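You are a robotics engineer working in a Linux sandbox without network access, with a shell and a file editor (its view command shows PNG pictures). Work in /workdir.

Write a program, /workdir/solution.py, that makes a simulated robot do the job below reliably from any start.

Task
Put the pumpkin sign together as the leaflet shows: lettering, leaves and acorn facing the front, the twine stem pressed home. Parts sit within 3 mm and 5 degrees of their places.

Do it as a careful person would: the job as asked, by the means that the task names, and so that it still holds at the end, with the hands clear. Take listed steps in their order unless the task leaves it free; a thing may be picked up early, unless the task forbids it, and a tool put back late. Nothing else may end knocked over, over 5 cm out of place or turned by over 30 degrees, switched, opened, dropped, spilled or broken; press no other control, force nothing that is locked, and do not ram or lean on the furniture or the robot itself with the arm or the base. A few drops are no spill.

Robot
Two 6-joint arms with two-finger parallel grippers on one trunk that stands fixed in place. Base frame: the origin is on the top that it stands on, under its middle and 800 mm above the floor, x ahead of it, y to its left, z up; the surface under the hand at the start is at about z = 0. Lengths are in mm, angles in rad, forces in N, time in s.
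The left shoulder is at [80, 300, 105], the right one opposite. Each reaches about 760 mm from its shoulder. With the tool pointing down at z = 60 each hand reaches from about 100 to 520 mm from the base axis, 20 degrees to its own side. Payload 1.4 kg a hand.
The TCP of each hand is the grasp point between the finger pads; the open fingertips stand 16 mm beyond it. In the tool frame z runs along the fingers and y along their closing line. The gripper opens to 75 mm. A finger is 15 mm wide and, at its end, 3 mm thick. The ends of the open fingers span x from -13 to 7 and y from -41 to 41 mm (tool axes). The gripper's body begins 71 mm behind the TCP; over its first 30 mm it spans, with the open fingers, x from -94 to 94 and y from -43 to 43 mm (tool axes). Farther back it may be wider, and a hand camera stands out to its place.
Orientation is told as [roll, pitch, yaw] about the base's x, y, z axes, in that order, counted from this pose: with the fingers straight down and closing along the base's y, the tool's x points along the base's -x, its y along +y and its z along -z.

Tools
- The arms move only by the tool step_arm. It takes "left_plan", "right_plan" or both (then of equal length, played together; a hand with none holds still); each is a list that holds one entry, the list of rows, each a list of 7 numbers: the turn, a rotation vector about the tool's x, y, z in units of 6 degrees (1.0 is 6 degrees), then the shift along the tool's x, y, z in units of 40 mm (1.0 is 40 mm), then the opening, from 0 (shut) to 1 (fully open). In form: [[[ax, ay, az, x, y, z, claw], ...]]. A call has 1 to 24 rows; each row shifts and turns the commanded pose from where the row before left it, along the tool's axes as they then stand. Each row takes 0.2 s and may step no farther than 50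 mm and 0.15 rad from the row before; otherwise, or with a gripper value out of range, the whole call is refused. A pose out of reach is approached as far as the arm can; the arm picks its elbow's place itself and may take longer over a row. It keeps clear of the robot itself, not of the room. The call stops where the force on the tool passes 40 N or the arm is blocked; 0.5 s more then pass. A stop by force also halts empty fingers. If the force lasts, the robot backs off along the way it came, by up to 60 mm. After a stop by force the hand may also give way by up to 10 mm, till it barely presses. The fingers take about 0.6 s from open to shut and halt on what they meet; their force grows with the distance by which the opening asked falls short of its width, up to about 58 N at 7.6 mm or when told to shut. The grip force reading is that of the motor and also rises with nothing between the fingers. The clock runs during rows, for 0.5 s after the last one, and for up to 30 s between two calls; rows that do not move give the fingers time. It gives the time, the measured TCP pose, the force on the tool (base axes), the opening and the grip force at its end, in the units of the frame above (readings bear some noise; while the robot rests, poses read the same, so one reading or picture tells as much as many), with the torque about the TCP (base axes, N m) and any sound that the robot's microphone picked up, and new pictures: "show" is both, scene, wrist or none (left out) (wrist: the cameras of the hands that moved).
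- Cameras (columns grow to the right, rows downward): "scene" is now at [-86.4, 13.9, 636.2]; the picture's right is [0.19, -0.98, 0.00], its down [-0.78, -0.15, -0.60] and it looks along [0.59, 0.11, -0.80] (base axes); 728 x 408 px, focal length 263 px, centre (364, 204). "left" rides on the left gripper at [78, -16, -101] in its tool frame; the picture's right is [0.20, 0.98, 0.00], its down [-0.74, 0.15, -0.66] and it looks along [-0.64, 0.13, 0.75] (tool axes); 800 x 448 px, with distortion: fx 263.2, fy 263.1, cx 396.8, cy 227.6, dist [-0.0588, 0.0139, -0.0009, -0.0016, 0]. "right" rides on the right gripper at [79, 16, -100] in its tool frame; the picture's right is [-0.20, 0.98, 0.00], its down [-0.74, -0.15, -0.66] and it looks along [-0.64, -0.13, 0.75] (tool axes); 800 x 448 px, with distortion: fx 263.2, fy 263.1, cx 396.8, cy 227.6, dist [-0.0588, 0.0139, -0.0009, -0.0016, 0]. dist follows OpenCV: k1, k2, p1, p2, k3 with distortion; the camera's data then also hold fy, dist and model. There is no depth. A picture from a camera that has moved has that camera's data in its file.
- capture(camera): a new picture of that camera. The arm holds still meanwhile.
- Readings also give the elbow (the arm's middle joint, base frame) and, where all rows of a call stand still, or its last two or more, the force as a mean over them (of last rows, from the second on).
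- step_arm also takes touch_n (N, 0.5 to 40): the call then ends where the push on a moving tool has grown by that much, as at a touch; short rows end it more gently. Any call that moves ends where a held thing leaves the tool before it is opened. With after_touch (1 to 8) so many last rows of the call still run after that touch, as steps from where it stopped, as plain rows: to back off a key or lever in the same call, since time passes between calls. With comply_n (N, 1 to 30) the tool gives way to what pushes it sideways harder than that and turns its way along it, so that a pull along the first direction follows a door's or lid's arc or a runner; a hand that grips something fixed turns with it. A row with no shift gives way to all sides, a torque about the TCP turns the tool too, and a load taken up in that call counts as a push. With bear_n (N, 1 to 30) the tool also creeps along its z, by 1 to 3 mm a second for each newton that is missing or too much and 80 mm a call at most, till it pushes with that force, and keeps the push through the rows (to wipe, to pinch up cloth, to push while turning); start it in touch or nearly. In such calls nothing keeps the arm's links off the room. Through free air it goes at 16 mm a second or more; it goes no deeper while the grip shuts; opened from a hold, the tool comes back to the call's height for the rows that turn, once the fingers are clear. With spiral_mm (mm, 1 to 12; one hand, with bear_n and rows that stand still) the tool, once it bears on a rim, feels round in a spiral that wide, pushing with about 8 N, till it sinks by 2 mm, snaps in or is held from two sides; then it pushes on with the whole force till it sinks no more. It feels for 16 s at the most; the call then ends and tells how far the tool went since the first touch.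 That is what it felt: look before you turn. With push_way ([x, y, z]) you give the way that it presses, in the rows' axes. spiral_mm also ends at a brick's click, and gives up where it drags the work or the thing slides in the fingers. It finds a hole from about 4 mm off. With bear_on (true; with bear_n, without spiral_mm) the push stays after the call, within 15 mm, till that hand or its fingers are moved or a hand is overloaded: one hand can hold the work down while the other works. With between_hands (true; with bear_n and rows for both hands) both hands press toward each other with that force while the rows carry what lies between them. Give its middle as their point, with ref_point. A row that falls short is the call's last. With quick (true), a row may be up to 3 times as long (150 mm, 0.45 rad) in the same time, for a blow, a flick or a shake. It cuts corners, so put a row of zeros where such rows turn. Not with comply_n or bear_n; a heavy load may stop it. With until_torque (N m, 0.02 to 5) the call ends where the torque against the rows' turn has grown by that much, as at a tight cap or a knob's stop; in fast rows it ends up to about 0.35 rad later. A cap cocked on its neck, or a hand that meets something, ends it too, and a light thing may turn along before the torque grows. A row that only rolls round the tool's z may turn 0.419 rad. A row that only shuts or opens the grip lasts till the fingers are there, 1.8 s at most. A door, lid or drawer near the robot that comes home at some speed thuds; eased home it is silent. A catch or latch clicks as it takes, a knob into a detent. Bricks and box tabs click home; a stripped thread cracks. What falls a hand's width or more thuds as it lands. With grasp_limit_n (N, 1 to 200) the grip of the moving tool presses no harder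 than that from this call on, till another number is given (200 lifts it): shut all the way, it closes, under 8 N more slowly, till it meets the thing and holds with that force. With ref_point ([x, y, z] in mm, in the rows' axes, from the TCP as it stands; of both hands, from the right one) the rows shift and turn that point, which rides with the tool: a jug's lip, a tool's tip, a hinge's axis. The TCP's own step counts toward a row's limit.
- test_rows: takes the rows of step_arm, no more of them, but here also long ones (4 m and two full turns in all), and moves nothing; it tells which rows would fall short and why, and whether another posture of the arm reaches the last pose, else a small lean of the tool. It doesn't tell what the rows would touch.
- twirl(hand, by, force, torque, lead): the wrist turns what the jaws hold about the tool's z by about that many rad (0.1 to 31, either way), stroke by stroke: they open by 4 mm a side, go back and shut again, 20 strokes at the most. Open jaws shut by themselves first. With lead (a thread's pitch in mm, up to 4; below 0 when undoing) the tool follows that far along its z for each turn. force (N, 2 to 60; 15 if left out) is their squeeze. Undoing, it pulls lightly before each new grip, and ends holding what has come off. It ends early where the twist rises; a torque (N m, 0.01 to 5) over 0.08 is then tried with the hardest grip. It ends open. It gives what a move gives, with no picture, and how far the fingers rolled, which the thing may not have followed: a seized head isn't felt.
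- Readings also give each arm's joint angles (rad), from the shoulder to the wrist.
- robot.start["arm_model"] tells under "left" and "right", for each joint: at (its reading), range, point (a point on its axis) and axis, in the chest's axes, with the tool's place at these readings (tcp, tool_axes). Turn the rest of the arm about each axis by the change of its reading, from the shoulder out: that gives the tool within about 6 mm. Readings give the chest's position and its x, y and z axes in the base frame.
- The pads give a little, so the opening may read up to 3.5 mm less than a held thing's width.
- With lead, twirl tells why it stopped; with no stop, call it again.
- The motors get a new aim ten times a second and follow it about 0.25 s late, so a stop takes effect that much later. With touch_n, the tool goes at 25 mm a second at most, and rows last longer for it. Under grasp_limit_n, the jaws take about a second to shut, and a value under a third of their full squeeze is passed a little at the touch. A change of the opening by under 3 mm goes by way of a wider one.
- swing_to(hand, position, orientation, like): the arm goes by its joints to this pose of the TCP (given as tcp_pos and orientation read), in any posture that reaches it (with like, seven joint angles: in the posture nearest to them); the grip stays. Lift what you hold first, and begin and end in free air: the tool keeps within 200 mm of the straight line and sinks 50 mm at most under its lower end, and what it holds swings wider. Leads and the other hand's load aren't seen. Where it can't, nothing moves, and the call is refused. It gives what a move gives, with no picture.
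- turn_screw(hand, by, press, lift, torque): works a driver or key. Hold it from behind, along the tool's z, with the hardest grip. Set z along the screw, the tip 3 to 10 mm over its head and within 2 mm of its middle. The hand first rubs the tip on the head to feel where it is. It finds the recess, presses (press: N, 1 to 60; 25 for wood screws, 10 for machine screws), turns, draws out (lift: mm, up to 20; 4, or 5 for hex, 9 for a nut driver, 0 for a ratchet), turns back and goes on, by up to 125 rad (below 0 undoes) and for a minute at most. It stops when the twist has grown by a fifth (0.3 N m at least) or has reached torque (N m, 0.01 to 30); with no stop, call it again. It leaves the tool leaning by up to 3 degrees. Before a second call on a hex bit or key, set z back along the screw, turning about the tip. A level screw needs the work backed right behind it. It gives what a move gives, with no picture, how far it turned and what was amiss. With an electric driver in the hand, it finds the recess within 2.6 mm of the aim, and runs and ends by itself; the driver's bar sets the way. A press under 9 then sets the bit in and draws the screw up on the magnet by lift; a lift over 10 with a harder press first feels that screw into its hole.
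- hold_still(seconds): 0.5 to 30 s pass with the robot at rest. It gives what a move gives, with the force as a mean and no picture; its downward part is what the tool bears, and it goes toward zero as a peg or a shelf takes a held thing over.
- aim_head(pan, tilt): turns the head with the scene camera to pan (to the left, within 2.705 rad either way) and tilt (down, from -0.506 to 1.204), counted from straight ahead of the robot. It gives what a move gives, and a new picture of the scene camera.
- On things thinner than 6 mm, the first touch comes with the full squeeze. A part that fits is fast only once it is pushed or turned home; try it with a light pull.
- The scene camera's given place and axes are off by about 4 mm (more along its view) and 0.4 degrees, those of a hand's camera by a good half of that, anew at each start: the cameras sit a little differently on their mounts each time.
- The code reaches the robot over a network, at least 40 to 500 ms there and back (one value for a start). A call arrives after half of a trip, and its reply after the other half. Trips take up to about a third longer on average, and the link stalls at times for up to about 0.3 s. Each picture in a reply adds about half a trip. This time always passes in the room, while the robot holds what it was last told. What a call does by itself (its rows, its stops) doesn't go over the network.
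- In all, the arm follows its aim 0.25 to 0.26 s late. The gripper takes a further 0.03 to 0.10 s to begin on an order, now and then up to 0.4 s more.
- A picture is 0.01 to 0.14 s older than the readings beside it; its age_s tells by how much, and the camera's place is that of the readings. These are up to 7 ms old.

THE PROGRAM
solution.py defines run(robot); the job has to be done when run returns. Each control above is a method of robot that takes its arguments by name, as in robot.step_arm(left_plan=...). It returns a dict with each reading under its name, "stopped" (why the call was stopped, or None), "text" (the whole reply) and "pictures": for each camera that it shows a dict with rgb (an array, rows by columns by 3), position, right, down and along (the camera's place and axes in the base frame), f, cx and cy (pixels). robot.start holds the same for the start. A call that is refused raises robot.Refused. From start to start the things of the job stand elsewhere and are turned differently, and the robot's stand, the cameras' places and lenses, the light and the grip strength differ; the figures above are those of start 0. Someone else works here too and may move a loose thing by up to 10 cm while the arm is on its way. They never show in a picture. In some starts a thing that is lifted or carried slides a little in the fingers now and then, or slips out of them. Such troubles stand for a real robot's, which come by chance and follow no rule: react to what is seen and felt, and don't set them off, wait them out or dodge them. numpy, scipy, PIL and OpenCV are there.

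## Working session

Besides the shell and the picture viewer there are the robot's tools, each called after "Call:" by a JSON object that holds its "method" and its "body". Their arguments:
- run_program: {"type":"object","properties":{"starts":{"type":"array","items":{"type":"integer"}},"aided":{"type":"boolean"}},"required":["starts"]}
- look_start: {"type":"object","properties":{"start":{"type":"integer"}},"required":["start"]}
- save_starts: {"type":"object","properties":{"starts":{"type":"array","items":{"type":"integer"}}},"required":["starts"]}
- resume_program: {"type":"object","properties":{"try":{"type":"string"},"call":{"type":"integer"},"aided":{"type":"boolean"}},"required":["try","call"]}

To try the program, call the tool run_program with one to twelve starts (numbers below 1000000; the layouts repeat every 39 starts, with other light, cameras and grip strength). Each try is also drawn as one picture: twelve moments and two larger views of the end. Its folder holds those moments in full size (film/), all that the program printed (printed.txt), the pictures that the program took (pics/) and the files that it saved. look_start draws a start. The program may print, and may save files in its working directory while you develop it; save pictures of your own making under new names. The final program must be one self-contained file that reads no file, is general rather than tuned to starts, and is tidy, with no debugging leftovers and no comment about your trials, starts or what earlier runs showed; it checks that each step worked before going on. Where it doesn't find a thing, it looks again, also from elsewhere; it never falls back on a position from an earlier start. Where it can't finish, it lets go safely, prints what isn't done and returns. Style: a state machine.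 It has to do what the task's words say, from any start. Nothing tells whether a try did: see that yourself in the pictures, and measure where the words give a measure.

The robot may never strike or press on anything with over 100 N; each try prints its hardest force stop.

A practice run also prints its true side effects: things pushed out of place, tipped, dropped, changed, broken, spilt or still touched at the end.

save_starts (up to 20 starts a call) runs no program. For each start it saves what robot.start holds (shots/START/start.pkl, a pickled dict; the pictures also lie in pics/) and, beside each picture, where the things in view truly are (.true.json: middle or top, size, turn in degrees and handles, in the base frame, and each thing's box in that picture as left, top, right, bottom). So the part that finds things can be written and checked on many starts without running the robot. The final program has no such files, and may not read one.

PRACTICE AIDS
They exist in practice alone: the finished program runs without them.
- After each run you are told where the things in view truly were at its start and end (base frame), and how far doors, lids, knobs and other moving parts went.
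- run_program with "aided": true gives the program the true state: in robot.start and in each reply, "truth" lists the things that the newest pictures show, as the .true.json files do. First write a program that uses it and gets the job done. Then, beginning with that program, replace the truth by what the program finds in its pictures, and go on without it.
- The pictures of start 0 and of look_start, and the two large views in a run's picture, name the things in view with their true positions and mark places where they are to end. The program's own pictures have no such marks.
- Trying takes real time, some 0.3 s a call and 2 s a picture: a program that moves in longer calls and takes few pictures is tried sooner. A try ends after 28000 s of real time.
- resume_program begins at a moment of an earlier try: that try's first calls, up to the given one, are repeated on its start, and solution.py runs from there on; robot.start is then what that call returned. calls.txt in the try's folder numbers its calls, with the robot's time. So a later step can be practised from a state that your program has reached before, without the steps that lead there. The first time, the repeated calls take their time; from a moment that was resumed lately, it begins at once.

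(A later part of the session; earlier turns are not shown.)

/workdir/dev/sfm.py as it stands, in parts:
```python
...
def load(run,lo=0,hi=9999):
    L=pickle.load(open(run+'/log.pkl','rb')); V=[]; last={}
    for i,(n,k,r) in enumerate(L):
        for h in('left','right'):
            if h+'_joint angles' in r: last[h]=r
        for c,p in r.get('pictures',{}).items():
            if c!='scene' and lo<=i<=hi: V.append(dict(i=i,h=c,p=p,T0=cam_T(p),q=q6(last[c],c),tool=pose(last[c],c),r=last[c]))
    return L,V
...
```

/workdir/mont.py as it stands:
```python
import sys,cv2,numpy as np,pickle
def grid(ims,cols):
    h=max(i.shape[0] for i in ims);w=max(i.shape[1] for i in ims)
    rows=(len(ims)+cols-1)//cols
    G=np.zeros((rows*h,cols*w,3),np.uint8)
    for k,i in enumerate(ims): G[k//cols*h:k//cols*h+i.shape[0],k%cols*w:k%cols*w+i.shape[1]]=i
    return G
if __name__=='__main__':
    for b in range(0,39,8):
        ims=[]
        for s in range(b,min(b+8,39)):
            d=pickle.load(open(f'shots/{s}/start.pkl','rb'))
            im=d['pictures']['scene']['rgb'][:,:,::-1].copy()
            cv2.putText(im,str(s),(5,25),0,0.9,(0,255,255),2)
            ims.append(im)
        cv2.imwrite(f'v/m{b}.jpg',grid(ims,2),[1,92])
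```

```bash
cd /workdir; cat src/00_head.py src/10_geometry.py src/20_mesh.py
```

```text
import math

import cv2
import numpy as np
from scipy.spatial.transform import Rotation


# ---------------------------------------------------------------- geometry

X, Y, Z = np.eye(3)
FINGERS_DOWN = np.diag([-1.0, 1.0, -1.0])


def unit(v):
    v = np.asarray(v, float)
    return v / (np.linalg.norm(v, axis=-1, keepdims=True) + 1e-12)


def rot(vector):
    """Rotation matrix of a rotation vector."""
    return cv2.Rodrigues(np.asarray(vector, float))[0]


def rotvec(R):
    return Rotation.from_matrix(R).as_rotvec()


def spin(axis, angle):
    """Rotations about a coordinate axis (0, 1 or 2), for an array of angles."""
    angle = np.asarray(angle, float)
    i, j = (axis + 1) % 3, (axis + 2) % 3
    R = np.zeros(angle.shape + (3, 3))
    R[..., axis, axis] = 1
    R[..., i, i] = R[..., j, j] = np.cos(angle)
    R[..., j, i] = np.sin(angle)
    R[..., i, j] = -np.sin(angle)
    return R


def frame(R=np.eye(3), p=(0, 0, 0)):
    """Homogeneous transform(s) from rotation(s) and position(s)."""
    R, p = np.asarray(R, float), np.asarray(p, float)
    T = np.zeros(np.broadcast_shapes(R.shape[:-2], p.shape[:-1]) + (4, 4))
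    T[..., :3, :3], T[..., :3, 3], T[..., 3, 3] = R, p, 1
    return T


def shift(x=0.0, y=0.0, z=0.0):
    return frame(p=(x, y, z))


def upright(x, y, z, yaw):
    return frame(spin(2, yaw), np.stack(np.broadcast_arrays(x, y, z), -1))


def inv(T):
    R = np.swapaxes(T[..., :3, :3], -1, -2)
    return frame(R, -(R @ T[..., :3, 3:])[..., 0])


def carry(T, points):
    """Points taken through transform(s) T."""
    points = np.asarray(points, float)
    place = T[..., :3, 3] if points.ndim == 1 else T[..., None, :3, 3]
    return points @ np.swapaxes(T[..., :3, :3], -1, -2) + place


def nudge(d):
    """The transform of a small step: three shifts, then a rotation vector."""
    return frame(rot(d[3:]), d[:3])


def step_between(A, B):
    """The step d for which A @ nudge(d) is B."""
    D = inv(A) @ B
    return np.r_[D[:3, 3], rotvec(D[:3, :3])]


def adjoint(T):
    """Takes a small step in T's own axes to the same step in its parent's axes."""
    R = T[:3, :3]
    return np.block([[R, np.cross(T[:3, 3], R.T).T], [np.zeros((3, 3)), R]])


def blend(A, B, count):
    """Poses on the straight way from A (left out) to B."""
    d = step_between(A, B)
    return np.array([A @ nudge(d * t) for t in np.arange(1, count + 1) / count])


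def yaw_of(T):
    return math.atan2(T[1, 0], T[0, 0])


def wrap(angle):
    return (angle + math.pi) % (2 * math.pi) - math.pi


def angle_between(a, b):
    return np.arccos(np.clip(np.sum(unit(a) * unit(b), -1), -1, 1))


class Kinematics:
    """One arm: turret, shoulder, elbow, wrist pitch, wrist yaw and roll."""

    def __init__(self, model, chest):
        joints = [0, 1, 3, 4, 5, 6]
        point = np.array(model["point"])[joints] + chest
        at = np.array(model["at"])[joints]
        tcp, axes = np.array(model["tcp"]) + chest, np.array(model["tool_axes"])
        self.base = np.r_[point[0, :2], point[1, 2]]
        self.offset = np.linalg.norm((point[1] - point[0])[:2])
        self.upper = np.linalg.norm(point[2] - point[1])
        self.fore = np.linalg.norm(point[3] - point[2])
        self.crook = at[1] + at[2] - math.acos((point[3] - point[2])[2] / self.fore)
        knuckle = point[5] + axes[2] * ((point[4] - point[5]) @ axes[2])
        self.hand = axes @ (tcp - knuckle)
        self.link = np.linalg.norm(knuckle - point[3])
        limits = np.array(model["range"])[joints]
        limits[0] = -2.4, 2.4
        limits[4] -= math.pi / 2
        self.low, self.high = limits.T

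    def chain(self, q):
        """Tool pose(s), the joints' places and their axes."""
        q = np.asarray(q, float)
        turret = spin(2, q[..., 0])

        def leaning(angle):
            return np.sin(angle)[..., None] * turret[..., 0] + np.cos(angle)[..., None] * Z

        shoulder = self.base + self.offset * turret[..., 0]
        elbow = shoulder + self.upper * leaning(q[..., 1])
        wrist = elbow + self.fore * leaning(q[..., 1] + q[..., 2] - self.crook)
        pitched = turret @ spin(1, q[..., 1:4].sum(-1))
        knuckle = wrist + self.link * pitched[..., 2]
        R = pitched @ spin(0, q[..., 4]) @ spin(2, q[..., 5])
        zero = 0 * shoulder
        places = np.stack([zero + self.base, shoulder, elbow, wrist, knuckle, knuckle], -2)
        axes = np.stack([zero + Z] + [turret[..., 1]] * 3 + [pitched[..., 0], R[..., 2]], -2)
        return frame(R, knuckle + R @ self.hand), places, axes

    def forward(self, q):
        return self.chain(q)[0]

    def jacobian(self, q):
        """The tool's step, in its own axes, for each joint's turn."""
        T, places, axes = self.chain(q)
        R = T[:3, :3]
        return np.c_[np.cross(axes, T[:3, 3] - places) @ R, axes @ R].T

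    def inverse(self, T):
        """Joint angles for pose(s) T; a pose too far away gives a stretched elbow."""
        R = T[..., :3, :3]
        knuckle = T[..., :3, 3] - R @ self.hand - self.base
        turret = np.arctan2(knuckle[..., 1], knuckle[..., 0])
        local = spin(2, -turret) @ R
        pitch = np.arctan2(local[..., 0, 2], local[..., 2, 2]) % (2 * math.pi)
        side = -np.arcsin(np.clip(local[..., 1, 2], -1, 1))
        roll = np.arctan2(local[..., 1, 0], local[..., 1, 1])
        out = np.hypot(knuckle[..., 0], knuckle[..., 1]) - self.offset - self.link * np.sin(pitch)
        up = knuckle[..., 2] - self.link * np.cos(pitch)
        bend = np.arccos(np.clip((out ** 2 + up ** 2 - self.upper ** 2 - self.fore ** 2)
                                 / (2 * self.upper * self.fore), -1, 1))
        lean = np.arctan2(out, up) - np.arctan2(self.fore * np.sin(bend),
                                                self.upper + self.fore * np.cos(bend))
        elbow = bend + self.crook
        return np.stack([turret, lean, elbow, pitch - lean - elbow, side, roll], -1)

    def slack(self, q):
        """How far the posture is from the nearest joint limit or the stretched elbow."""
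        ends = np.minimum(q - self.low, self.high - q).min(-1)
        return np.minimum(ends, q[..., 2] - self.crook - 0.2)


# ---------------------------------------------------------------- meshes

class Mesh:
    """A surface made of lofts: (material, rings), each ring a closed row of points."""

    def __init__(self, *lofts):
        corners, materials = [], []
        for material, rings in lofts:
            rings = np.asarray(rings, float)
            a, d = rings[:-1], rings[1:]
            b, c = np.roll(a, -1, 1), np.roll(d, -1, 1)
            triangles = np.r_[np.stack([a, b, c], 2), np.stack([a, c, d], 2)].reshape(-1, 3, 3)
            corners.append(triangles)
            materials.append(np.full(len(triangles), material))
        corners, materials = np.concatenate(corners), np.concatenate(materials)
        normals = np.cross(corners[:, 1] - corners[:, 0], corners[:, 2] - corners[:, 0])
        real = np.linalg.norm(normals, axis=1) > 1e-6
        self.corners, self.materials, self.normals = corners[real], materials[real], unit(normals[real])
        self.points, index = np.unique(self.corners.reshape(-1, 3).round(4) + 0.0, axis=0, return_inverse=True)
        sides = {}
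        for face, (i, j, k) in enumerate(index.reshape(-1, 3)):
            for a, b in ((i, j), (j, k), (k, i)):
                sides.setdefault((min(a, b), max(a, b)), []).append(face)
        self.ends = self.points[np.array(list(sides))]
        self.faces = np.array([(faces[0], faces[-1]) for faces in sides.values()])
        self.middle = (self.points.min(0) + self.points.max(0)) / 2
        self.radius = np.linalg.norm(self.points - self.middle, axis=1).max()

    def edges(self, eye, spacing):
        """Points on the outline and creases as seen from eye, about spacing (rad) apart.

        Gives their places, their directions, their faces and which lie on the outline.
        """
        facing = np.sum(self.normals * (eye - self.corners[:, 0]), 1) > 0
        first, second = self.faces.T
        outline = (facing[first] != facing[second]) | (first == second)
        sharp = np.sum(self.normals[first] * self.normals[second], 1) < 0.6
        drawn = np.nonzero(outline | (sharp & facing[first]))[0]
        a, b = self.ends[drawn, 0], self.ends[drawn, 1]
        span = angle_between(a - eye, b - eye) + 1e-9
        total = np.cumsum(span)
        marks = np.arange(min(spacing, total[-1]) / 2, total[-1], spacing)
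        k = np.searchsorted(total, marks)
        places = b[k] + (a - b)[k] * ((total[k] - marks) / span[k])[:, None]
        face = np.where(facing[first], first, second)[drawn[k]]
        return places, unit(b - a)[k], face, outline[drawn[k]]


def hidden(points, corners, margin=0.6):
    """Which points lie behind a triangle; all in a camera's frame."""
    if not len(points) or not len(corners):
        return np.zeros(len(points), bool)
    a, b, c = corners[:, 0], corners[:, 1], corners[:, 2]
    dual = np.stack([np.cross(b, c), np.cross(c, a), np.cross(a, b)])
    dual /= (np.sum(dual[0] * a, 1) + 1e-9)[:, None]
    weights = (points - margin * unit(points)).astype(np.float32) @ dual.transpose(0, 2, 1).astype(np.float32)
    return ((weights.min(0) > 0) & (weights.sum(0) > 1)).any(1)


def rounded(length, width, radius, z):
    """A ring: a rectangle with rounded corners, at height z."""
    turn = np.add.outer(np.arange(4), np.linspace(0, 1, 4)).ravel() * math.pi / 2
    signs = np.repeat([[1, 1], [-1, 1], [-1, -1], [1, -1]], 4, 0)
    flat = signs * (np.array([length, width]) / 2 - radius) + radius * np.c_[np.cos(turn), np.sin(turn)]
    return np.c_[flat, np.full(16, z)]


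def lathe(profile, place=(0, 0, 0), sides=18):
    """Rings of a body of revolution about z, from (radius, height) pairs."""
    turn = np.arange(sides) * 2 * math.pi / sides
    return np.array([np.c_[r * np.cos(turn), r * np.sin(turn), np.full(sides, z)] for r, z in profile]) + place


def capped(*rings):
    """The rings with both ends closed."""
    return [0 * rings[0] + rings[0].mean(0), *rings, 0 * rings[-1] + rings[-1].mean(0)]


def slab(length, width, radius, height, bevel=0.0):
    top = [rounded(length, width, radius, height - bevel),
           rounded(length - 2 * bevel, width - 2 * bevel, radius - bevel, height)]
    return capped(rounded(length, width, radius, 0), *top)
```

```bash
cd /workdir; cat dev/common.py dev/shapefit.py dev/kin0.py
```

```text
import sys,os,pickle,json,glob,time
os.environ.setdefault('OMP_NUM_THREADS','1');os.environ.setdefault('OPENBLAS_NUM_THREADS','1')
sys.path.insert(0,'/workdir')
for _f in sorted(glob.glob('/workdir/src/*.py')): exec(compile(open(_f).read(),_f,'exec'))
from mont import grid
np.set_printoptions(suppress=True,linewidth=170,precision=3)
def cam_T(p): return frame(Rotation.from_matrix(np.c_[p['right'],p['down'],p['along']]).as_matrix(),p['position'])
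def read_T(r,h): return frame(Rotation.from_euler('xyz',r[h+'_orientation']).as_matrix()@FINGERS_DOWN,r[h+'_tcp_pos'])
def Km(p): return np.array([[p['f'],0,p['cx']],[0,p.get('fy',p['f']),p['cy']],[0,0,1.]])
def proj_raw(p,P):
    x=P[...,0]/P[...,2];y=P[...,1]/P[...,2];k1,k2,p1,p2,_=p.get('dist',np.zeros(5));r=x*x+y*y;s=1+k1*r+k2*r*r
    return np.stack([(x*s+2*p1*x*y+p2*(r+2*x*x))*p['f']+p['cx'],(y*s+p1*(r+2*y*y)+2*p2*x*y)*p.get('fy',p['f'])+p['cy']],-1)
def ortho(p,Tcam,Tplane,xr,yr,res):
    u,v=np.meshgrid(np.arange(xr[0],xr[1],res),np.arange(yr[1],yr[0],-res))
    P=carry(inv(Tcam)@Tplane,np.c_[u.ravel(),v.ravel(),0*u.ravel()]); uv=proj_raw(p,P).astype('f4'); uv[P[:,2]<10]=-9
    uv=uv.reshape(u.shape+(2,)); return cv2.remap(p['rgb'],uv[...,0],uv[...,1],cv2.INTER_CUBIC)
def gam(im,g=.7): return (255*(np.clip(im,0,255)/255.)**g).astype('uint8')
def save(im,n='a'): cv2.imwrite(f'/workdir/v/{n}.jpg',np.ascontiguousarray(im[:,:,::-1]),[1,92])
exec(open('/workdir/dev/common.py').read())
HAND={'right':np.array([[325,188],[205,360],[255,448],[580,448],[622,290],[472,163],[478,340],[345,335]]),'left':np.array([[325,173],[170,310],[215,448],[550,448],[605,365],[465,195],[445,340],[310,345]])}
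def prep(v):
    v['im']=cv2.GaussianBlur(v['p']['rgb'].astype('f4'),(0,0),0.6)
    m=np.zeros((448,800),np.uint8); cv2.fillPoly(m,[HAND[v['h']]],1); v['mask']=cv2.dilate(m,np.ones((9,9)))
WH=np.array([[.577,.577,.577],[1.4,-1.4,0],[.8,.8,-1.6]])
def samples(v,mesh,T,occ,spacing=3):
    C=inv(v['Tw'])@T
    P,D,F,O=mesh.edges(inv(C)[:3,3],spacing/263.)
    Pc=carry(C,P); uv=proj_raw(v['p'],Pc)
    ok=(Pc[:,2]>30)&(np.abs(Pc[:,0])<1.7*Pc[:,2])&(np.abs(Pc[:,1])<1.1*Pc[:,2])&(uv[:,0]>8)&(uv[:,0]<792)&(uv[:,1]>8)&(uv[:,1]<440)
    ok[ok]=v['mask'][uv[ok,1].astype(int),uv[ok,0].astype(int)]==0
    if ok.sum()<15: return None
    tr=np.concatenate([carry(inv(v['Tw'])@To,m.corners) for m,To in occ])
    ok[ok]=~hidden(Pc[ok],tr)
    if ok.sum()<15: return None
    P,D,F,O,Pc,uv=[a[ok] for a in(P,D,F,O,Pc,uv)]
    t=unit(proj_raw(v['p'],carry(C,P+0.1*D))-uv); n=np.c_[-t[:,1],t[:,0]]
    bary=np.array([np.linalg.lstsq(np.r_[mesh.corners[f].T,[[1,1,1]]],np.r_[p,1],rcond=None)[0] for f,p in zip(F,P)])
    return P,F,bary,uv,n,t,O
def search(v,uv,n,t,R):
    s=np.arange(-R-1,R+1.01,.5); pr=0
    for k in(-1,0,1):
        g=(uv[:,None]+s[None,:,None]*n[:,None]+k*t[:,None]).astype('f4'); pr=pr+cv2.remap(v['im'],g[...,0],g[...,1],cv2.INTER_CUBIC)/3
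    g=np.linalg.norm((pr[:,2:]-pr[:,:-2])@WH.T,axis=2); s=s[1:-1]
    pk=(g[:,1:-1]>=g[:,2:])&(g[:,1:-1]>g[:,:-2]); sc=np.where(pk,g[:,1:-1]*np.exp(-.5*(s[1:-1]/(0.7*R))**2),0); j=sc.argmax(1)+1; i=np.arange(len(j))
    a,b,c=g[i,j-1],g[i,j],g[i,j+1]; off=s[j]+.25*(a-c)/np.minimum(a-2*b+c,-1e-6)
    return np.where(sc.max(1)>0,off,0),np.clip((b-4)/10,0,1)*(sc.max(1)>0)
def fit(V,make,x,sig,Rs,gauge=False,cams=False,spacing=3,occ0=[]):
    """make(x)->[(mesh,T)]"""
    x=np.array(x,float);x0=x.copy();sig=np.array(sig,float);free=np.nonzero(sig)[0]
    for R in Rs:
        objs=make(x); per=[]
        for k in free:
            y=x.copy(); y[k]+=sig[k]*1e-2; per.append(make(y))
        H=np.zeros((len(free)+7,)*2);G=np.zeros(len(free)+7);res=[];keep=[]
        for v in V:
            Js=[];rs=[];ws=[]
            for oi,(m,T) in enumerate(objs):
                S=samples(v,m,T,objs+occ0,spacing)
                if S is None: continue
                P,F,bary,uv,n,t,O=S; off,w=search(v,uv,n,t,R); Ci=inv(v['Tw']); Pw=carry(T,P)
                d=lambda Q:((proj_raw(v['p'],carry(Ci,Q))-uv)*n).sum(1)
                Gw=np.stack([d(Pw+e*.01)/.01 for e in np.eye(3)],1)
                J=[((carry(o[oi][1],np.einsum('nk,nkj->nj',bary,o[oi][0].corners[F]))-Pw)*Gw).sum(1)/(sig[k]*1e-2) for o,k in zip(per,free)]
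                J=np.c_[np.array(J).T,Gw,np.cross(Pw-[300,0,0],Gw),((Pw-[300,0,0])*Gw).sum(1),Gw,np.cross(Pw-v['Tw'][:3,3],Gw)]
                Js.append(J);rs.append(off);ws.append(w/(1+(off/(R*.3))**2))
            if not Js: continue
            J=np.vstack(Js);r=np.concatenate(rs);w=np.concatenate(ws);res.append(r[w>.2]);h=(J.T*w)@J;g=(J.T*w)@r
            cs=cams if cams else 1e-4
            Ci=np.linalg.inv(h[-6:,-6:]+np.diag(1/(cs*np.r_[[1.]*3,[.004]*3])**2))
            H+=h[:-6,:-6]-h[:-6,-6:]@Ci@h[-6:,:-6];G+=g[:-6]-h[:-6,-6:]@Ci@g[-6:];keep.append((v,Ci,g[-6:],h[-6:,:-6]))
        pw=1/np.r_[sig[free],np.r_[[10]*3,[.03]*4]*(1 if gauge else 1e-7)]**2
        d=np.linalg.solve(H+np.diag(pw),G-pw*np.r_[(x-x0)[free],np.zeros(7)]); x[free]+=d[:-7]; g=d[-7:]
        for v,Ci,gg,hh in keep:
            e=Ci@(gg-hh@d); T=v['Tw']; v['Tw']=frame(rot(-e[3:])@T[:3,:3],T[:3,3]-e[:3])
        c=np.array([300,0,0.])
        for v in V:
            T=v['Tw']; v['Tw']=frame(rot(-g[3:6])@T[:3,:3],c+rot(-g[3:6])@(T[:3,3]-g[:3]-c)/(1+g[6]))
        r=np.concatenate(res); print('R',R,'n',len(r),'med',np.median(np.abs(r)).round(3),'gauge',g if gauge else '')
    return x
def show(v,objs,oi=None,z=3,size=None,spacing=2):
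    im=cv2.resize(gam(v['p']['rgb']),None,fx=z,fy=z,interpolation=cv2.INTER_CUBIC); U=[]
    for k,(m,T) in enumerate(objs):
        S=samples(v,m,T,objs,spacing)
        if S is None: continue
        for u in (S[3]+.5)*z-.5: cv2.circle(im,(int(round(u[0])),int(round(u[1]))),1 if z>3 else 0,(0,255,0),-1)
        if k==oi: U=S[3]
    if oi is not None and len(U):
        c=((U.min(0)+U.max(0))/2*z).astype(int); im=cv2.getRectSubPix(im,size,(float(c[0]),float(c[1])))
    return im[::-1,::-1]
def foot_mesh(L=170,W=78,r=6,b=1,sl=79,sw=19,sd=20,H=32):
    return Mesh((0,[rounded(0,0,0,0),rounded(L,W,r,0),rounded(L,W,r,H-b),rounded(L-2*b,W-2*b,r-b,H),rounded(sl,sw,0,H),rounded(sl,sw,0,H-sd),rounded(0,0,0,H-sd)]))
import numpy as np, cv2, time, os, sys, pickle
from scipy.spatial.transform import Rotation as Rot
R0=np.diag([-1.,1.,-1.])
def rv(v): return cv2.Rodrigues(np.asarray(v,float))[0]
def logR(R): return Rot.from_matrix(R).as_rotvec()
def rpy2R(o): return Rot.from_euler('xyz',o).as_matrix()@R0
def R2rpy(R): return Rot.from_matrix(R@R0.T).as_euler('xyz')
def T_(R,p):
    T=np.eye(4);T[:3,:3]=R;T[:3,3]=p;return T
def pose(r,h): return T_(rpy2R(r[h+'_orientation']),r[h+'_tcp_pos'])
class Kin:
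    def __init__(s,start,h):
        m=start['arm_model'][h]; idx=[0,1,3,4,5,6]; c=np.array(start['chest position'])
        s.at=np.array(m['at'])[idx]; s.rng=np.array(m['range'])[idx]
        s.pt=np.array(m['point'])[idx]+c; s.ax=np.array(m['axis'])[idx]; s.ax/=np.linalg.norm(s.ax,axis=1)[:,None]
        s.T=T_(Rot.from_matrix(np.array(m['tool_axes']).T).as_matrix(),np.array(m['tcp'])+c)
    def fk(s,q,jac=False):
        R=np.eye(3);p=np.zeros(3);A=[];P=[]
        for i in range(6):
            A.append(R@s.ax[i]);P.append(R@s.pt[i]+p)
            Ri=rv(s.ax[i]*(q[i]-s.at[i])); p=p+R@(s.pt[i]-Ri@s.pt[i]); R=R@Ri
        T=T_(R,p)@s.T
        if not jac: return T
        A=np.array(A);P=np.array(P)
        return T,np.vstack([np.cross(A,T[:3,3]-P).T,A.T]),P
    def ik(s,T,q,margin=0.02):
        q=np.array(q,float)
        for _ in range(60):
            F,J,_p=s.fk(q,True)
            e=np.r_[T[:3,3]-F[:3,3],200*logR(T[:3,:3]@F[:3,:3].T)]
            if np.linalg.norm(e)<0.05: break
            J=J*np.r_[1,1,1,200,200,200][:,None]
            dq=np.linalg.solve(J.T@J+25*np.eye(6),J.T@e); dq*=min(1,0.4/np.abs(dq).max())
            q=np.clip(q+dq,s.rng[:,0]+margin,s.rng[:,1]-margin)
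        return q,np.linalg.norm(e)
def q6(r,h): return np.array(r[h+'_joint angles'])[[0,1,3,4,5,6]]
def q7(q): return [float(x) for x in (q[0],q[1],0,q[2],q[3],q[4],q[5])]
class Log:
    """records every reply to a pickle"""
    def __init__(s,robot): s.r=robot; s.log=[('start',{},robot.start)]; s.start=robot.start; s.Refused=robot.Refused
    def __getattr__(s,n):
        f=getattr(s.r,n)
        def g(**k):
            r=f(**k); s.log.append((n,k,r)); return r
        return g
    def save(s): pickle.dump(s.log,open('log.pkl','wb'))
def rows_between(A,B,claw,mm=30,rad=0.1,nmin=1):
    w=logR(A[:3,:3].T@B[:3,:3]); d=B[:3,3]-A[:3,3]
    n=int(max(nmin,np.ceil(np.linalg.norm(d)/mm),np.ceil(np.linalg.norm(w)/rad)))
    rows=[]
    for i in range(n):
        R=A[:3,:3]@rv(w*i/n)
        rows.append([float(x) for x in np.r_[w/n/np.radians(6),R.T@d/n/40,claw]])
    return rows
def cam_T(p): return T_(Rot.from_matrix(np.c_[p['right'],p['down'],p['along']]).as_matrix(),p['position'])
def inv(T): return T_(T[:3,:3].T,-T[:3,:3].T@T[:3,3])
def app(T,P): return P@T[:3,:3].T+T[:3,3]
def grip_pts():
    P=[]
    for z in np.arange(16,-71,-12):
        w=10+(16-z)*0.35
        for x in (-w,0,w):
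            for y in (-44,44): P.append([x,y,z])
    for z in (-70,-100,-130,-170):
        for x in (-50,0,50)+((75,100) if z in(-100,-130) else ()):
            for y in (-48,0,48): P.append([x,y,z])
    return np.array(P,float)
GP=grip_pts()
def truth_boxes(things):
    B=[]
    for t in things:
        if 'size' not in t: continue
        c=np.array(t['centre']);s=np.array(t['size'])
        if t['tilt']>5: s=np.array([90,90,50.])
        if t['name']=='sign leaflet':
            B.append((T_(rv([0,0,np.radians(t['yaw'])])@rv([-0.42,0,0]),c+[-25,0,0]),np.array([210,25,150.]))); continue
        B.append((T_(rv([0,0,np.radians(t['yaw'])]),c),s/2))
    return B
def clearance(P,B):
    d=P[:,2].min()
    for T,hs in B:
        q=np.abs(app(inv(T),P))-hs
        d=min(d,(np.linalg.norm(np.maximum(q,0),axis=1)+np.minimum(q.max(1),0)).min())
    return d
class Arm:
    def __init__(s,robot,h,B):
        s.r=robot;s.h=h;s.K=Kin(robot.start,h);s.cmd=pose(robot.start,h);s.last=robot.start;s.B=B
        s.X=inv(s.cmd)@cam_T(robot.start['pictures'][h]); s.claw=1; s.q=q6(robot.start,h); s.q0=s.q.copy()
    def clear(s,q):
        T,J,P=s.K.fk(q,True)
        A=np.vstack([np.linspace(P[1],P[2],6)[2:],np.linspace(P[2],P[3],6),P[4:6]])
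        c=app(T,np.array([85,16,-108.])); U=np.vstack([np.linspace(P[1],P[2],8),P[0]])
        return min(clearance(app(T,GP),s.B),clearance(A,s.B)-45,np.linalg.norm(U-c,axis=1).min()-85)
    def path_ok(s,qa,qb,m): return all(s.clear(qa+(qb-qa)*t)>m for t in np.linspace(0.05,1,12))
    def moveq(s,q,show='wrist'):
        n=int(np.ceil(np.abs(q-s.q).max()/0.07))+1; rows=[]
        for i in range(1,n+1):
            T=s.K.fk(s.q+(q-s.q)*i/n); rows+=rows_between(s.cmd,T,s.claw,45,0.14); s.cmd=T
        s.q=q
        while rows:
            s.last=s.r.step_arm(**{s.h+'_plan':[rows[:24]]}); rows=rows[24:]
            if 'out of reach' in s.last['text']:
                print('short',s.last['text'][s.last['text'].find('out of reach'):][:200]); s.cmd=pose(s.last,s.h); s.q=q6(s.last,s.h); return
            if s.last['stopped']: print('STOP',s.last['stopped']); raise RuntimeError
        if np.linalg.norm(pose(s.last,s.h)[:3,3]-s.cmd[:3,3])>9: print('resync',pose(s.last,s.h)[:3,3]-s.cmd[:3,3]); s.cmd=pose(s.last,s.h); s.q=q6(s.last,s.h)
        if show:
            s.r.hold_still(seconds=0.5)
            return s.r.capture(camera=s.h)
    def go(s,T,show='wrist',m=14):
        q,e=s.K.ik(T,s.q0,0.1)
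        if e>0.5 or s.clear(q)<m: return None
        if s.path_ok(s.q,q,m-3): return s.moveq(q,show) or True
        up=[]
        for qq in (s.q,q):
            u=qq.copy(); u[2]-=0.35; u[3]=min(u[3],1.4); up.append(u)
        if s.path_ok(s.q,up[0],m-5) and s.path_ok(up[0],up[1],m) and s.path_ok(up[1],q,m-5):
            s.moveq(up[0],None);s.moveq(up[1],None); return s.moveq(q,show) or True
    def view(s,target,rng,dist,tilt=(0,1.2)):
        """a random view with the target near the fingertips' middle"""
        base=s.K.pt[0]; az0=np.arctan2(target[1]-base[1],target[0]-base[0])
        for _ in range(300):
            R=rv([0,0,az0+rng.uniform(-1.6,1.6)])@rv([0,-rng.uniform(*tilt),0])@R0@rv([0,0,rng.uniform(-1.9,1.9)*(rng.random()<0.6)])
            px=[(rng.uniform(-0.5,0.5),rng.uniform(-0.5,-0.25)),(rng.choice([-0.85,0.9]),rng.uniform(-0.4,0.1))][int(rng.random()<0.25)]
            v=np.r_[px,1]; v*=rng.uniform(*dist)/np.linalg.norm(v)
            T=T_(R,target-R@app(s.X,v))
            if s.go(T): return True
        print('no view')
```

```bash
cd /workdir; cat dev/ex4.py; cat dev/t4.py dev/t6.py; cat sheet.py mont.py; python3 -c "
import pickle
L=pickle.load(open('runs/008_start0/log.pkl','rb'))
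for i,(n,k,r) in enumerate(L): print(i,n,list(r.get('pictures',{}).keys()),r.get('right_width'),r.get('left_width'))
print(L[0][2].keys()); print(L[0][2]['text'])
"
```

```text
def run(robot):
    robot=Log(robot); s=robot.start
    L=Arm(robot,'left',[]);Rr=Arm(robot,'right',[])
    try:
        for a in (L,Rr):
            q=a.q.copy(); q[2]-=0.4; a.moveq(q,None); a.moveq(np.array([0,-0.5,1.6,1.0,1.57,0]),None)
        Rr.moveq(np.array([0.5,-0.55,1.6,0.6,1.57,0]),None)
        tp=app(Rr.cmd,np.array([-10,0,-60.])); print(tp)
        best=None; rng=np.random.default_rng(0); X=Rr.cmd[:3,:3]
        for _ in range(20000):
            q=np.array([rng.uniform(-.6,1),rng.uniform(-1,.3),rng.uniform(1,2.4),rng.uniform(-1.3,1.3),rng.uniform(.4,2.7),rng.uniform(-1.8,1.8)])
            T=L.K.fk(q); C=T@L.X; v=app(inv(C),tp); dd=np.linalg.norm(v)
            if T[2,3]<300 or T[0,3]>400 or T[1,3]<30 or v[2]<0: continue
            c=np.linalg.norm(v[:2]/v[2]-[0,-.45])+abs(dd-300)/200+(1-abs((tp-C[:3,3])@X[:,1])/dd)*3
            if best is None or c<best[0]: best=(c,q)
        print(best); L.moveq(best[1],None)
        for roll,claw in ((0,1),(1.57,1),(-1.57,1),(-1.57,0),(0,0),(0.8,0.25),(-0.8,0.5),(1.57,0.25)):
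            Rr.claw=claw; q=Rr.q.copy(); q[5]=roll; Rr.moveq(q,None)
            robot.step_arm(right_plan=[[[0,0,0,0,0,0,claw]]*4])
            robot.capture(camera='left'); robot.capture(camera='right')
    finally: robot.save()
exec(open('/workdir/dev/shapefit.py').read())
V=pickle.load(open('runs/007_start0/views2.pkl','rb'))
for v in V: prep(v); v['Tw'][2,3]+=0.3
d=np.radians
TPL=np.array([(0,39.3),(5.2,31.3),(6.8,25.8),(12.5,26.3),(9,10.5),(23,17.3),(22.5,11.3),(29.5,11),(21,-0.5),(24.2,-3.2),(13.3,-8.7),(15,-13.5),(0,-11.7)])
def leaves(x,top,mirror=1):
    t=x[:39].reshape(13,3); ring=np.r_[t,t[-2:0:-1]*[-1,1,1]]; out=[]
    for a,s,st,y,ta,tb in x[39:57].reshape(3,6):
        r=np.r_[[[0,0,0]],ring]*s@(spin(0,ta)@spin(2,tb)).T+[0,y,st]; r=(r@spin(1,a).T+[0,0,top])*[mirror,1,1]
        out.append((1,[0*r[1:]+r[0],r[1:]]))
    return out
xl=np.r_[np.c_[TPL[:,0],np.zeros(13),TPL[:,1]].ravel(),d(7),1,17.5,-3,0,0,d(29),.97,17,0,0,0,d(52),.93,16.5,3,0,0]
sl=np.r_[np.tile([1,2,1],13),np.tile([.05,.05,2,2,.05,.05],3)]; sl[[0,36]]=0; sl[40]=0
trim=(Mesh((0,slab(170,190,7.6,24.7))),upright(292.8,-328.67,0,d(-108.235)))
def make(x):
    r,h=x[60:62]
    return [(Mesh(*leaves(x,12),(2,lathe([(0,0),(r,0),(r,h),(0,h)]))),upright(x[57],x[58],25,d(x[59])))]
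if __name__=='__main__':
    c=carry(upright(236,-309,0,d(-108)),[-7,0,0])
    x=np.r_[xl,c[:2],-108.235,7.5,12]; sig=np.r_[sl,1,1,0,.5,1]
    W=[v for v in V if np.linalg.norm(v['Tw'][:3,3]-[236,-309,51])<260]
    s0=sig.copy(); s0[:39]=0; s0[1:39:3]=2
    x=fit(W,make,x,s0,[5,4,3,3],occ0=[trim],spacing=2)
    x=fit(W,make,x,sig,[3,3,2,2,2,1.5,1.5],occ0=[trim],spacing=1.5)
    print(x[:39].reshape(13,3).round(1).tolist(),x[39:57].reshape(3,6),x[57:],carry(inv(trim[1]),[x[57],x[58],0]),make(x)[0][0].points.min(0),make(x)[0][0].points.max(0))
    np.save('dev/blue.npy',x)
    B={v['i']:v for v in V if v['i']}
    save(grid([show(B[i],make(x),0,4,(500,500),1.5) for i in(41,100,140,79,62,107)],3))
__name__='x'; exec(open('/workdir/dev/t4.py').read())
B={v['i']:v for v in V if v['i']}
xb=np.load('dev/blue.npy')
T0=frame(spin(2,d(64))@spin(0,d(-99)),[206,-184,13])@shift(9.5,7.5,-26.5)
def amesh(x):
    prof=x[12:26].reshape(7,2)
    return Mesh(*leaves(xb,14,-1),(2,lathe([(0,0),(7.55,0),(7.55,14),(0,14)])),(3,lathe([(0,x[7]),(x[8],x[7]),(x[6],x[7]+1.2),(x[6],0)])),(4,lathe(prof,x[9:12])))
make=lambda x:[(amesh(x),T0@nudge(x[:6]))]
x=np.r_[np.zeros(6),3,-18,2,-2,-13,0, 0,15,4.5,17,8,23,8.7,30,9.8,31,8.5,37,0,39.5]
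W=[v for v in V if np.linalg.norm(v['Tw'][:3,3]-[206,-184,13])<260]
s0=np.r_[2,2,2,.1,.1,.1,np.zeros(20)]
mk0=lambda x:[(Mesh(*leaves(xb,14,-1),(2,lathe([(0,0),(7.55,0),(7.55,14),(0,14)]))),T0@nudge(x[:6]))]
x=fit(W,mk0,x,s0,[8,6,4,3,2],occ0=[trim],spacing=2)
s1=np.r_[s0[:6],.5,1,.5,2,2,0, 0,2,1,1,1,1,1,1,1,1,1,1,0,2]
x=fit(W,make,x,s1,[6,5,4,3,3,2,2,1.5],occ0=[trim],spacing=1.5)
print(x, make(x)[0][1]); np.save('dev/acorn.npy',x)
ims=[show(B[i],make(x),0,4,(500,500),1.5) for i in(5,11,22,121)]
def mks(x): return [(Mesh((2,lathe([(0,0),(x[2],0),(x[3],x[4]),(0,x[4])],sides=24))),upright(x[0],x[1],25,0))]
xs=fit([v for v in V if np.linalg.norm(v['Tw'][:3,3]-[358,-292,39])<260],mks,[358,-292,11.5,9,46],[1,1,1,1,1],[5,3,2,1.5],occ0=[trim],spacing=1.5)
print(xs,carry(inv(trim[1]),[xs[0],xs[1],0]))
ims+=[show(B[i],mks(xs),0,4,(500,500),1.5) for i in(90,96)]
save(grid(ims,3))
# board
half=np.array([[69.5,20],[80,29.5],[90,43],[97,57],[101.5,72],[103,87],[101.5,102],[98,116],[92,129],[84,141],[73,152],[56,160],[31,160],[22,157],[15,151.5]])
def bmesh(x):
    h=x[6:36].reshape(15,2); o=np.r_[h,h[::-1]*[-1,1]]; t=x[36]
    L=[(0,capped(np.c_[o[:,0],0*o[:,0]+t,o[:,1]],np.c_[o[:,0],0*o[:,0]-t,o[:,1]]))]
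    for hx,hz,r in((x[37],h[12,1],x[38]),(-x[37],h[12,1],x[38]),(0,h[14,1],x[39])): L.append((1,lathe([(r,.1),(0,.1)],(hx,0,hz))))
    return Mesh(*L)
Tb=upright(287,144,7,d(-72.4))
mkb=lambda x:[(bmesh(x),Tb@nudge(x[:6]))]
x=np.r_[np.zeros(6),half.ravel(),9,44,3.5,3.5]; s=np.r_[1,1,.1,.01,.005,.01,np.full(30,1.5),.02,1,.5,.5]; s[6+25]=0; s[6+23]=0
W=[v for v in V if np.linalg.norm(v['Tw'][:3,3]-[287,144,87])<330]
x=fit(W,mkb,x,s,[6,4,3,3],spacing=2); x=fit(W,mkb,x,s,[2,2,1.5],spacing=2,cams=.2)
print(x[:6],x[6:36].reshape(15,2).round(1).tolist(),x[36:]); np.save('dev/board.npy',x)
save(grid([show(B[i],mkb(x),0,2,(760,560),2) for i in(224,229,243,216)],2),'b')
T=mkb(x)[0][1]@shift(0,-9,0)@frame(spin(0,np.pi/2))
O=np.array([ortho(B[i]['p'],B[i]['Tw'],T,(-90,90),(30,130),.2).astype('f4').mean(2) for i in(162,174,224,219,202,249,190)]); O/=np.median(O,axis=(1,2),keepdims=True); np.save('dev/letters.npy',np.median(O,0))
import pickle,cv2,sys
from mont import grid
L=pickle.load(open(sys.argv[1]+'/log.pkl','rb'))
sc=float(sys.argv[2]) if len(sys.argv)>2 else .25
lo,hi=(int(sys.argv[3]),int(sys.argv[4])) if len(sys.argv)>3 else (0,9999)
ims=[]
for i,(n,k,r) in enumerate(L):
    if not lo<=i<=hi: continue
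    for c,p in r.get('pictures',{}).items():
        im=p['rgb'][:,:,::-1]
        if c!='scene': im=im[::-1,::-1]
        im=cv2.resize(im,None,fx=sc,fy=sc,interpolation=cv2.INTER_AREA); cv2.putText(im,str(i)+c[0],(3,14),0,0.5,(0,255,255),1); ims.append(im)
cv2.imwrite('v/a.jpg',grid(ims,int(2/sc)),[1,90])
import sys,cv2,numpy as np,pickle
def grid(ims,cols):
    h=max(i.shape[0] for i in ims);w=max(i.shape[1] for i in ims)
    rows=(len(ims)+cols-1)//cols
    G=np.zeros((rows*h,cols*w,3),np.uint8)
    for k,i in enumerate(ims): G[k//cols*h:k//cols*h+i.shape[0],k%cols*w:k%cols*w+i.shape[1]]=i
    return G
if __name__=='__main__':
    for b in range(0,39,8):
        ims=[]
        for s in range(b,min(b+8,39)):
            d=pickle.load(open(f'shots/{s}/start.pkl','rb'))
            im=d['pictures']['scene']['rgb'][:,:,::-1].copy()
            cv2.putText(im,str(s),(5,25),0,0.9,(0,255,255),2)
            ims.append(im)
        cv2.imwrite(f'v/m{b}.jpg',grid(ims,2),[1,92])
0 start ['scene', 'right', 'left'] 75.1 75.1
1 step_arm [] 75.1 75.1
2 step_arm [] 75.1 75.1
3 step_arm [] 75.1 75.1
4 step_arm [] 75.1 75.1
5 step_arm [] 75.1 75.1
6 step_arm [] 75.1 75.1
7 step_arm [] 75.1 75.1
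8 step_arm [] 75.1 75.1
9 capture ['left'] None None
10 capture ['right'] None None
11 step_arm [] 75.1 75.1
12 step_arm [] 75.1 75.1
13 capture ['left'] None None
14 capture ['right'] None None
15 step_arm [] 75.1 75.1
16 step_arm [] 75.1 75.1
17 step_arm [] 75.1 75.1
18 capture ['left'] None None
19 capture ['right'] None None
20 step_arm [] 0.0 75.1
21 step_arm [] 0.0 75.1
22 capture ['left'] None None
23 capture ['right'] None None
24 step_arm [] 0.0 75.1
25 step_arm [] 0.0 75.1
26 capture ['left'] None None
27 capture ['right'] None None
28 step_arm [] 19.0 75.1
29 step_arm [] 19.0 75.1
30 capture ['left'] None None
31 capture ['right'] None None
32 step_arm [] 37.1 75.1
33 step_arm [] 37.1 75.1
34 capture ['left'] None None
35 capture ['right'] None None
36 step_arm [] 19.0 75.1
37 step_arm [] 19.0 75.1
38 step_arm [] 19.0 75.1
39 capture ['left'] None None
40 capture ['right'] None None
dict_keys(['stopped', 'text', 't', 'left_tcp_pos', 'left_orientation', 'left_wrist_force', 'left_wrist_torque', 'left_width', 'left_grip_force', 'left_joint angles', 'left_elbow', 'right_tcp_pos', 'right_orientation', 'right_wrist_force', 'right_wrist_torque', 'right_width', 'right_grip_force', 'right_joint angles', 'right_elbow', 'chest position', 'chest axes', 'head pan, tilt', 'pictures', 'arm_model'])
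t: 0.0
left_tcp_pos: [305.4, 295.8, 129.0]
left_orientation: [-0.005, 0.005, 0.0]
left_wrist_force: [0.1, -0.3, 0.6]
left_wrist_torque: [0.0, 0.0, 0.0]
left_width: 75.1
left_grip_force: 0.0
left_joint angles: [0.012, 0.07, 0.0, 1.738, 1.339, 1.566, 0.01]
left_elbow: [99.1, 299.9, 368.1]
right_tcp_pos: [397.2, -295.6, 124.4]
right_orientation: [0.007, 0.017, -0.002]
right_wrist_force: [0.4, -0.4, -0.4]
right_wrist_torque: [-0.03, -0.02, 0.0]
right_width: 75.1
right_grip_force: 0.1
right_joint angles: [0.009, 0.445, 0.0, 1.283, 1.429, 1.564, 0.009]
right_elbow: [193.9, -299.0, 342.9]
chest position: [-0.1, 0.1, 105.1]
chest axes: [[1.0, 0.0, 0.0], [0.0, 1.0, 0.0], [0.0, 0.0, 1.0]]
head pan, tilt: [0.187, 0.925]
```

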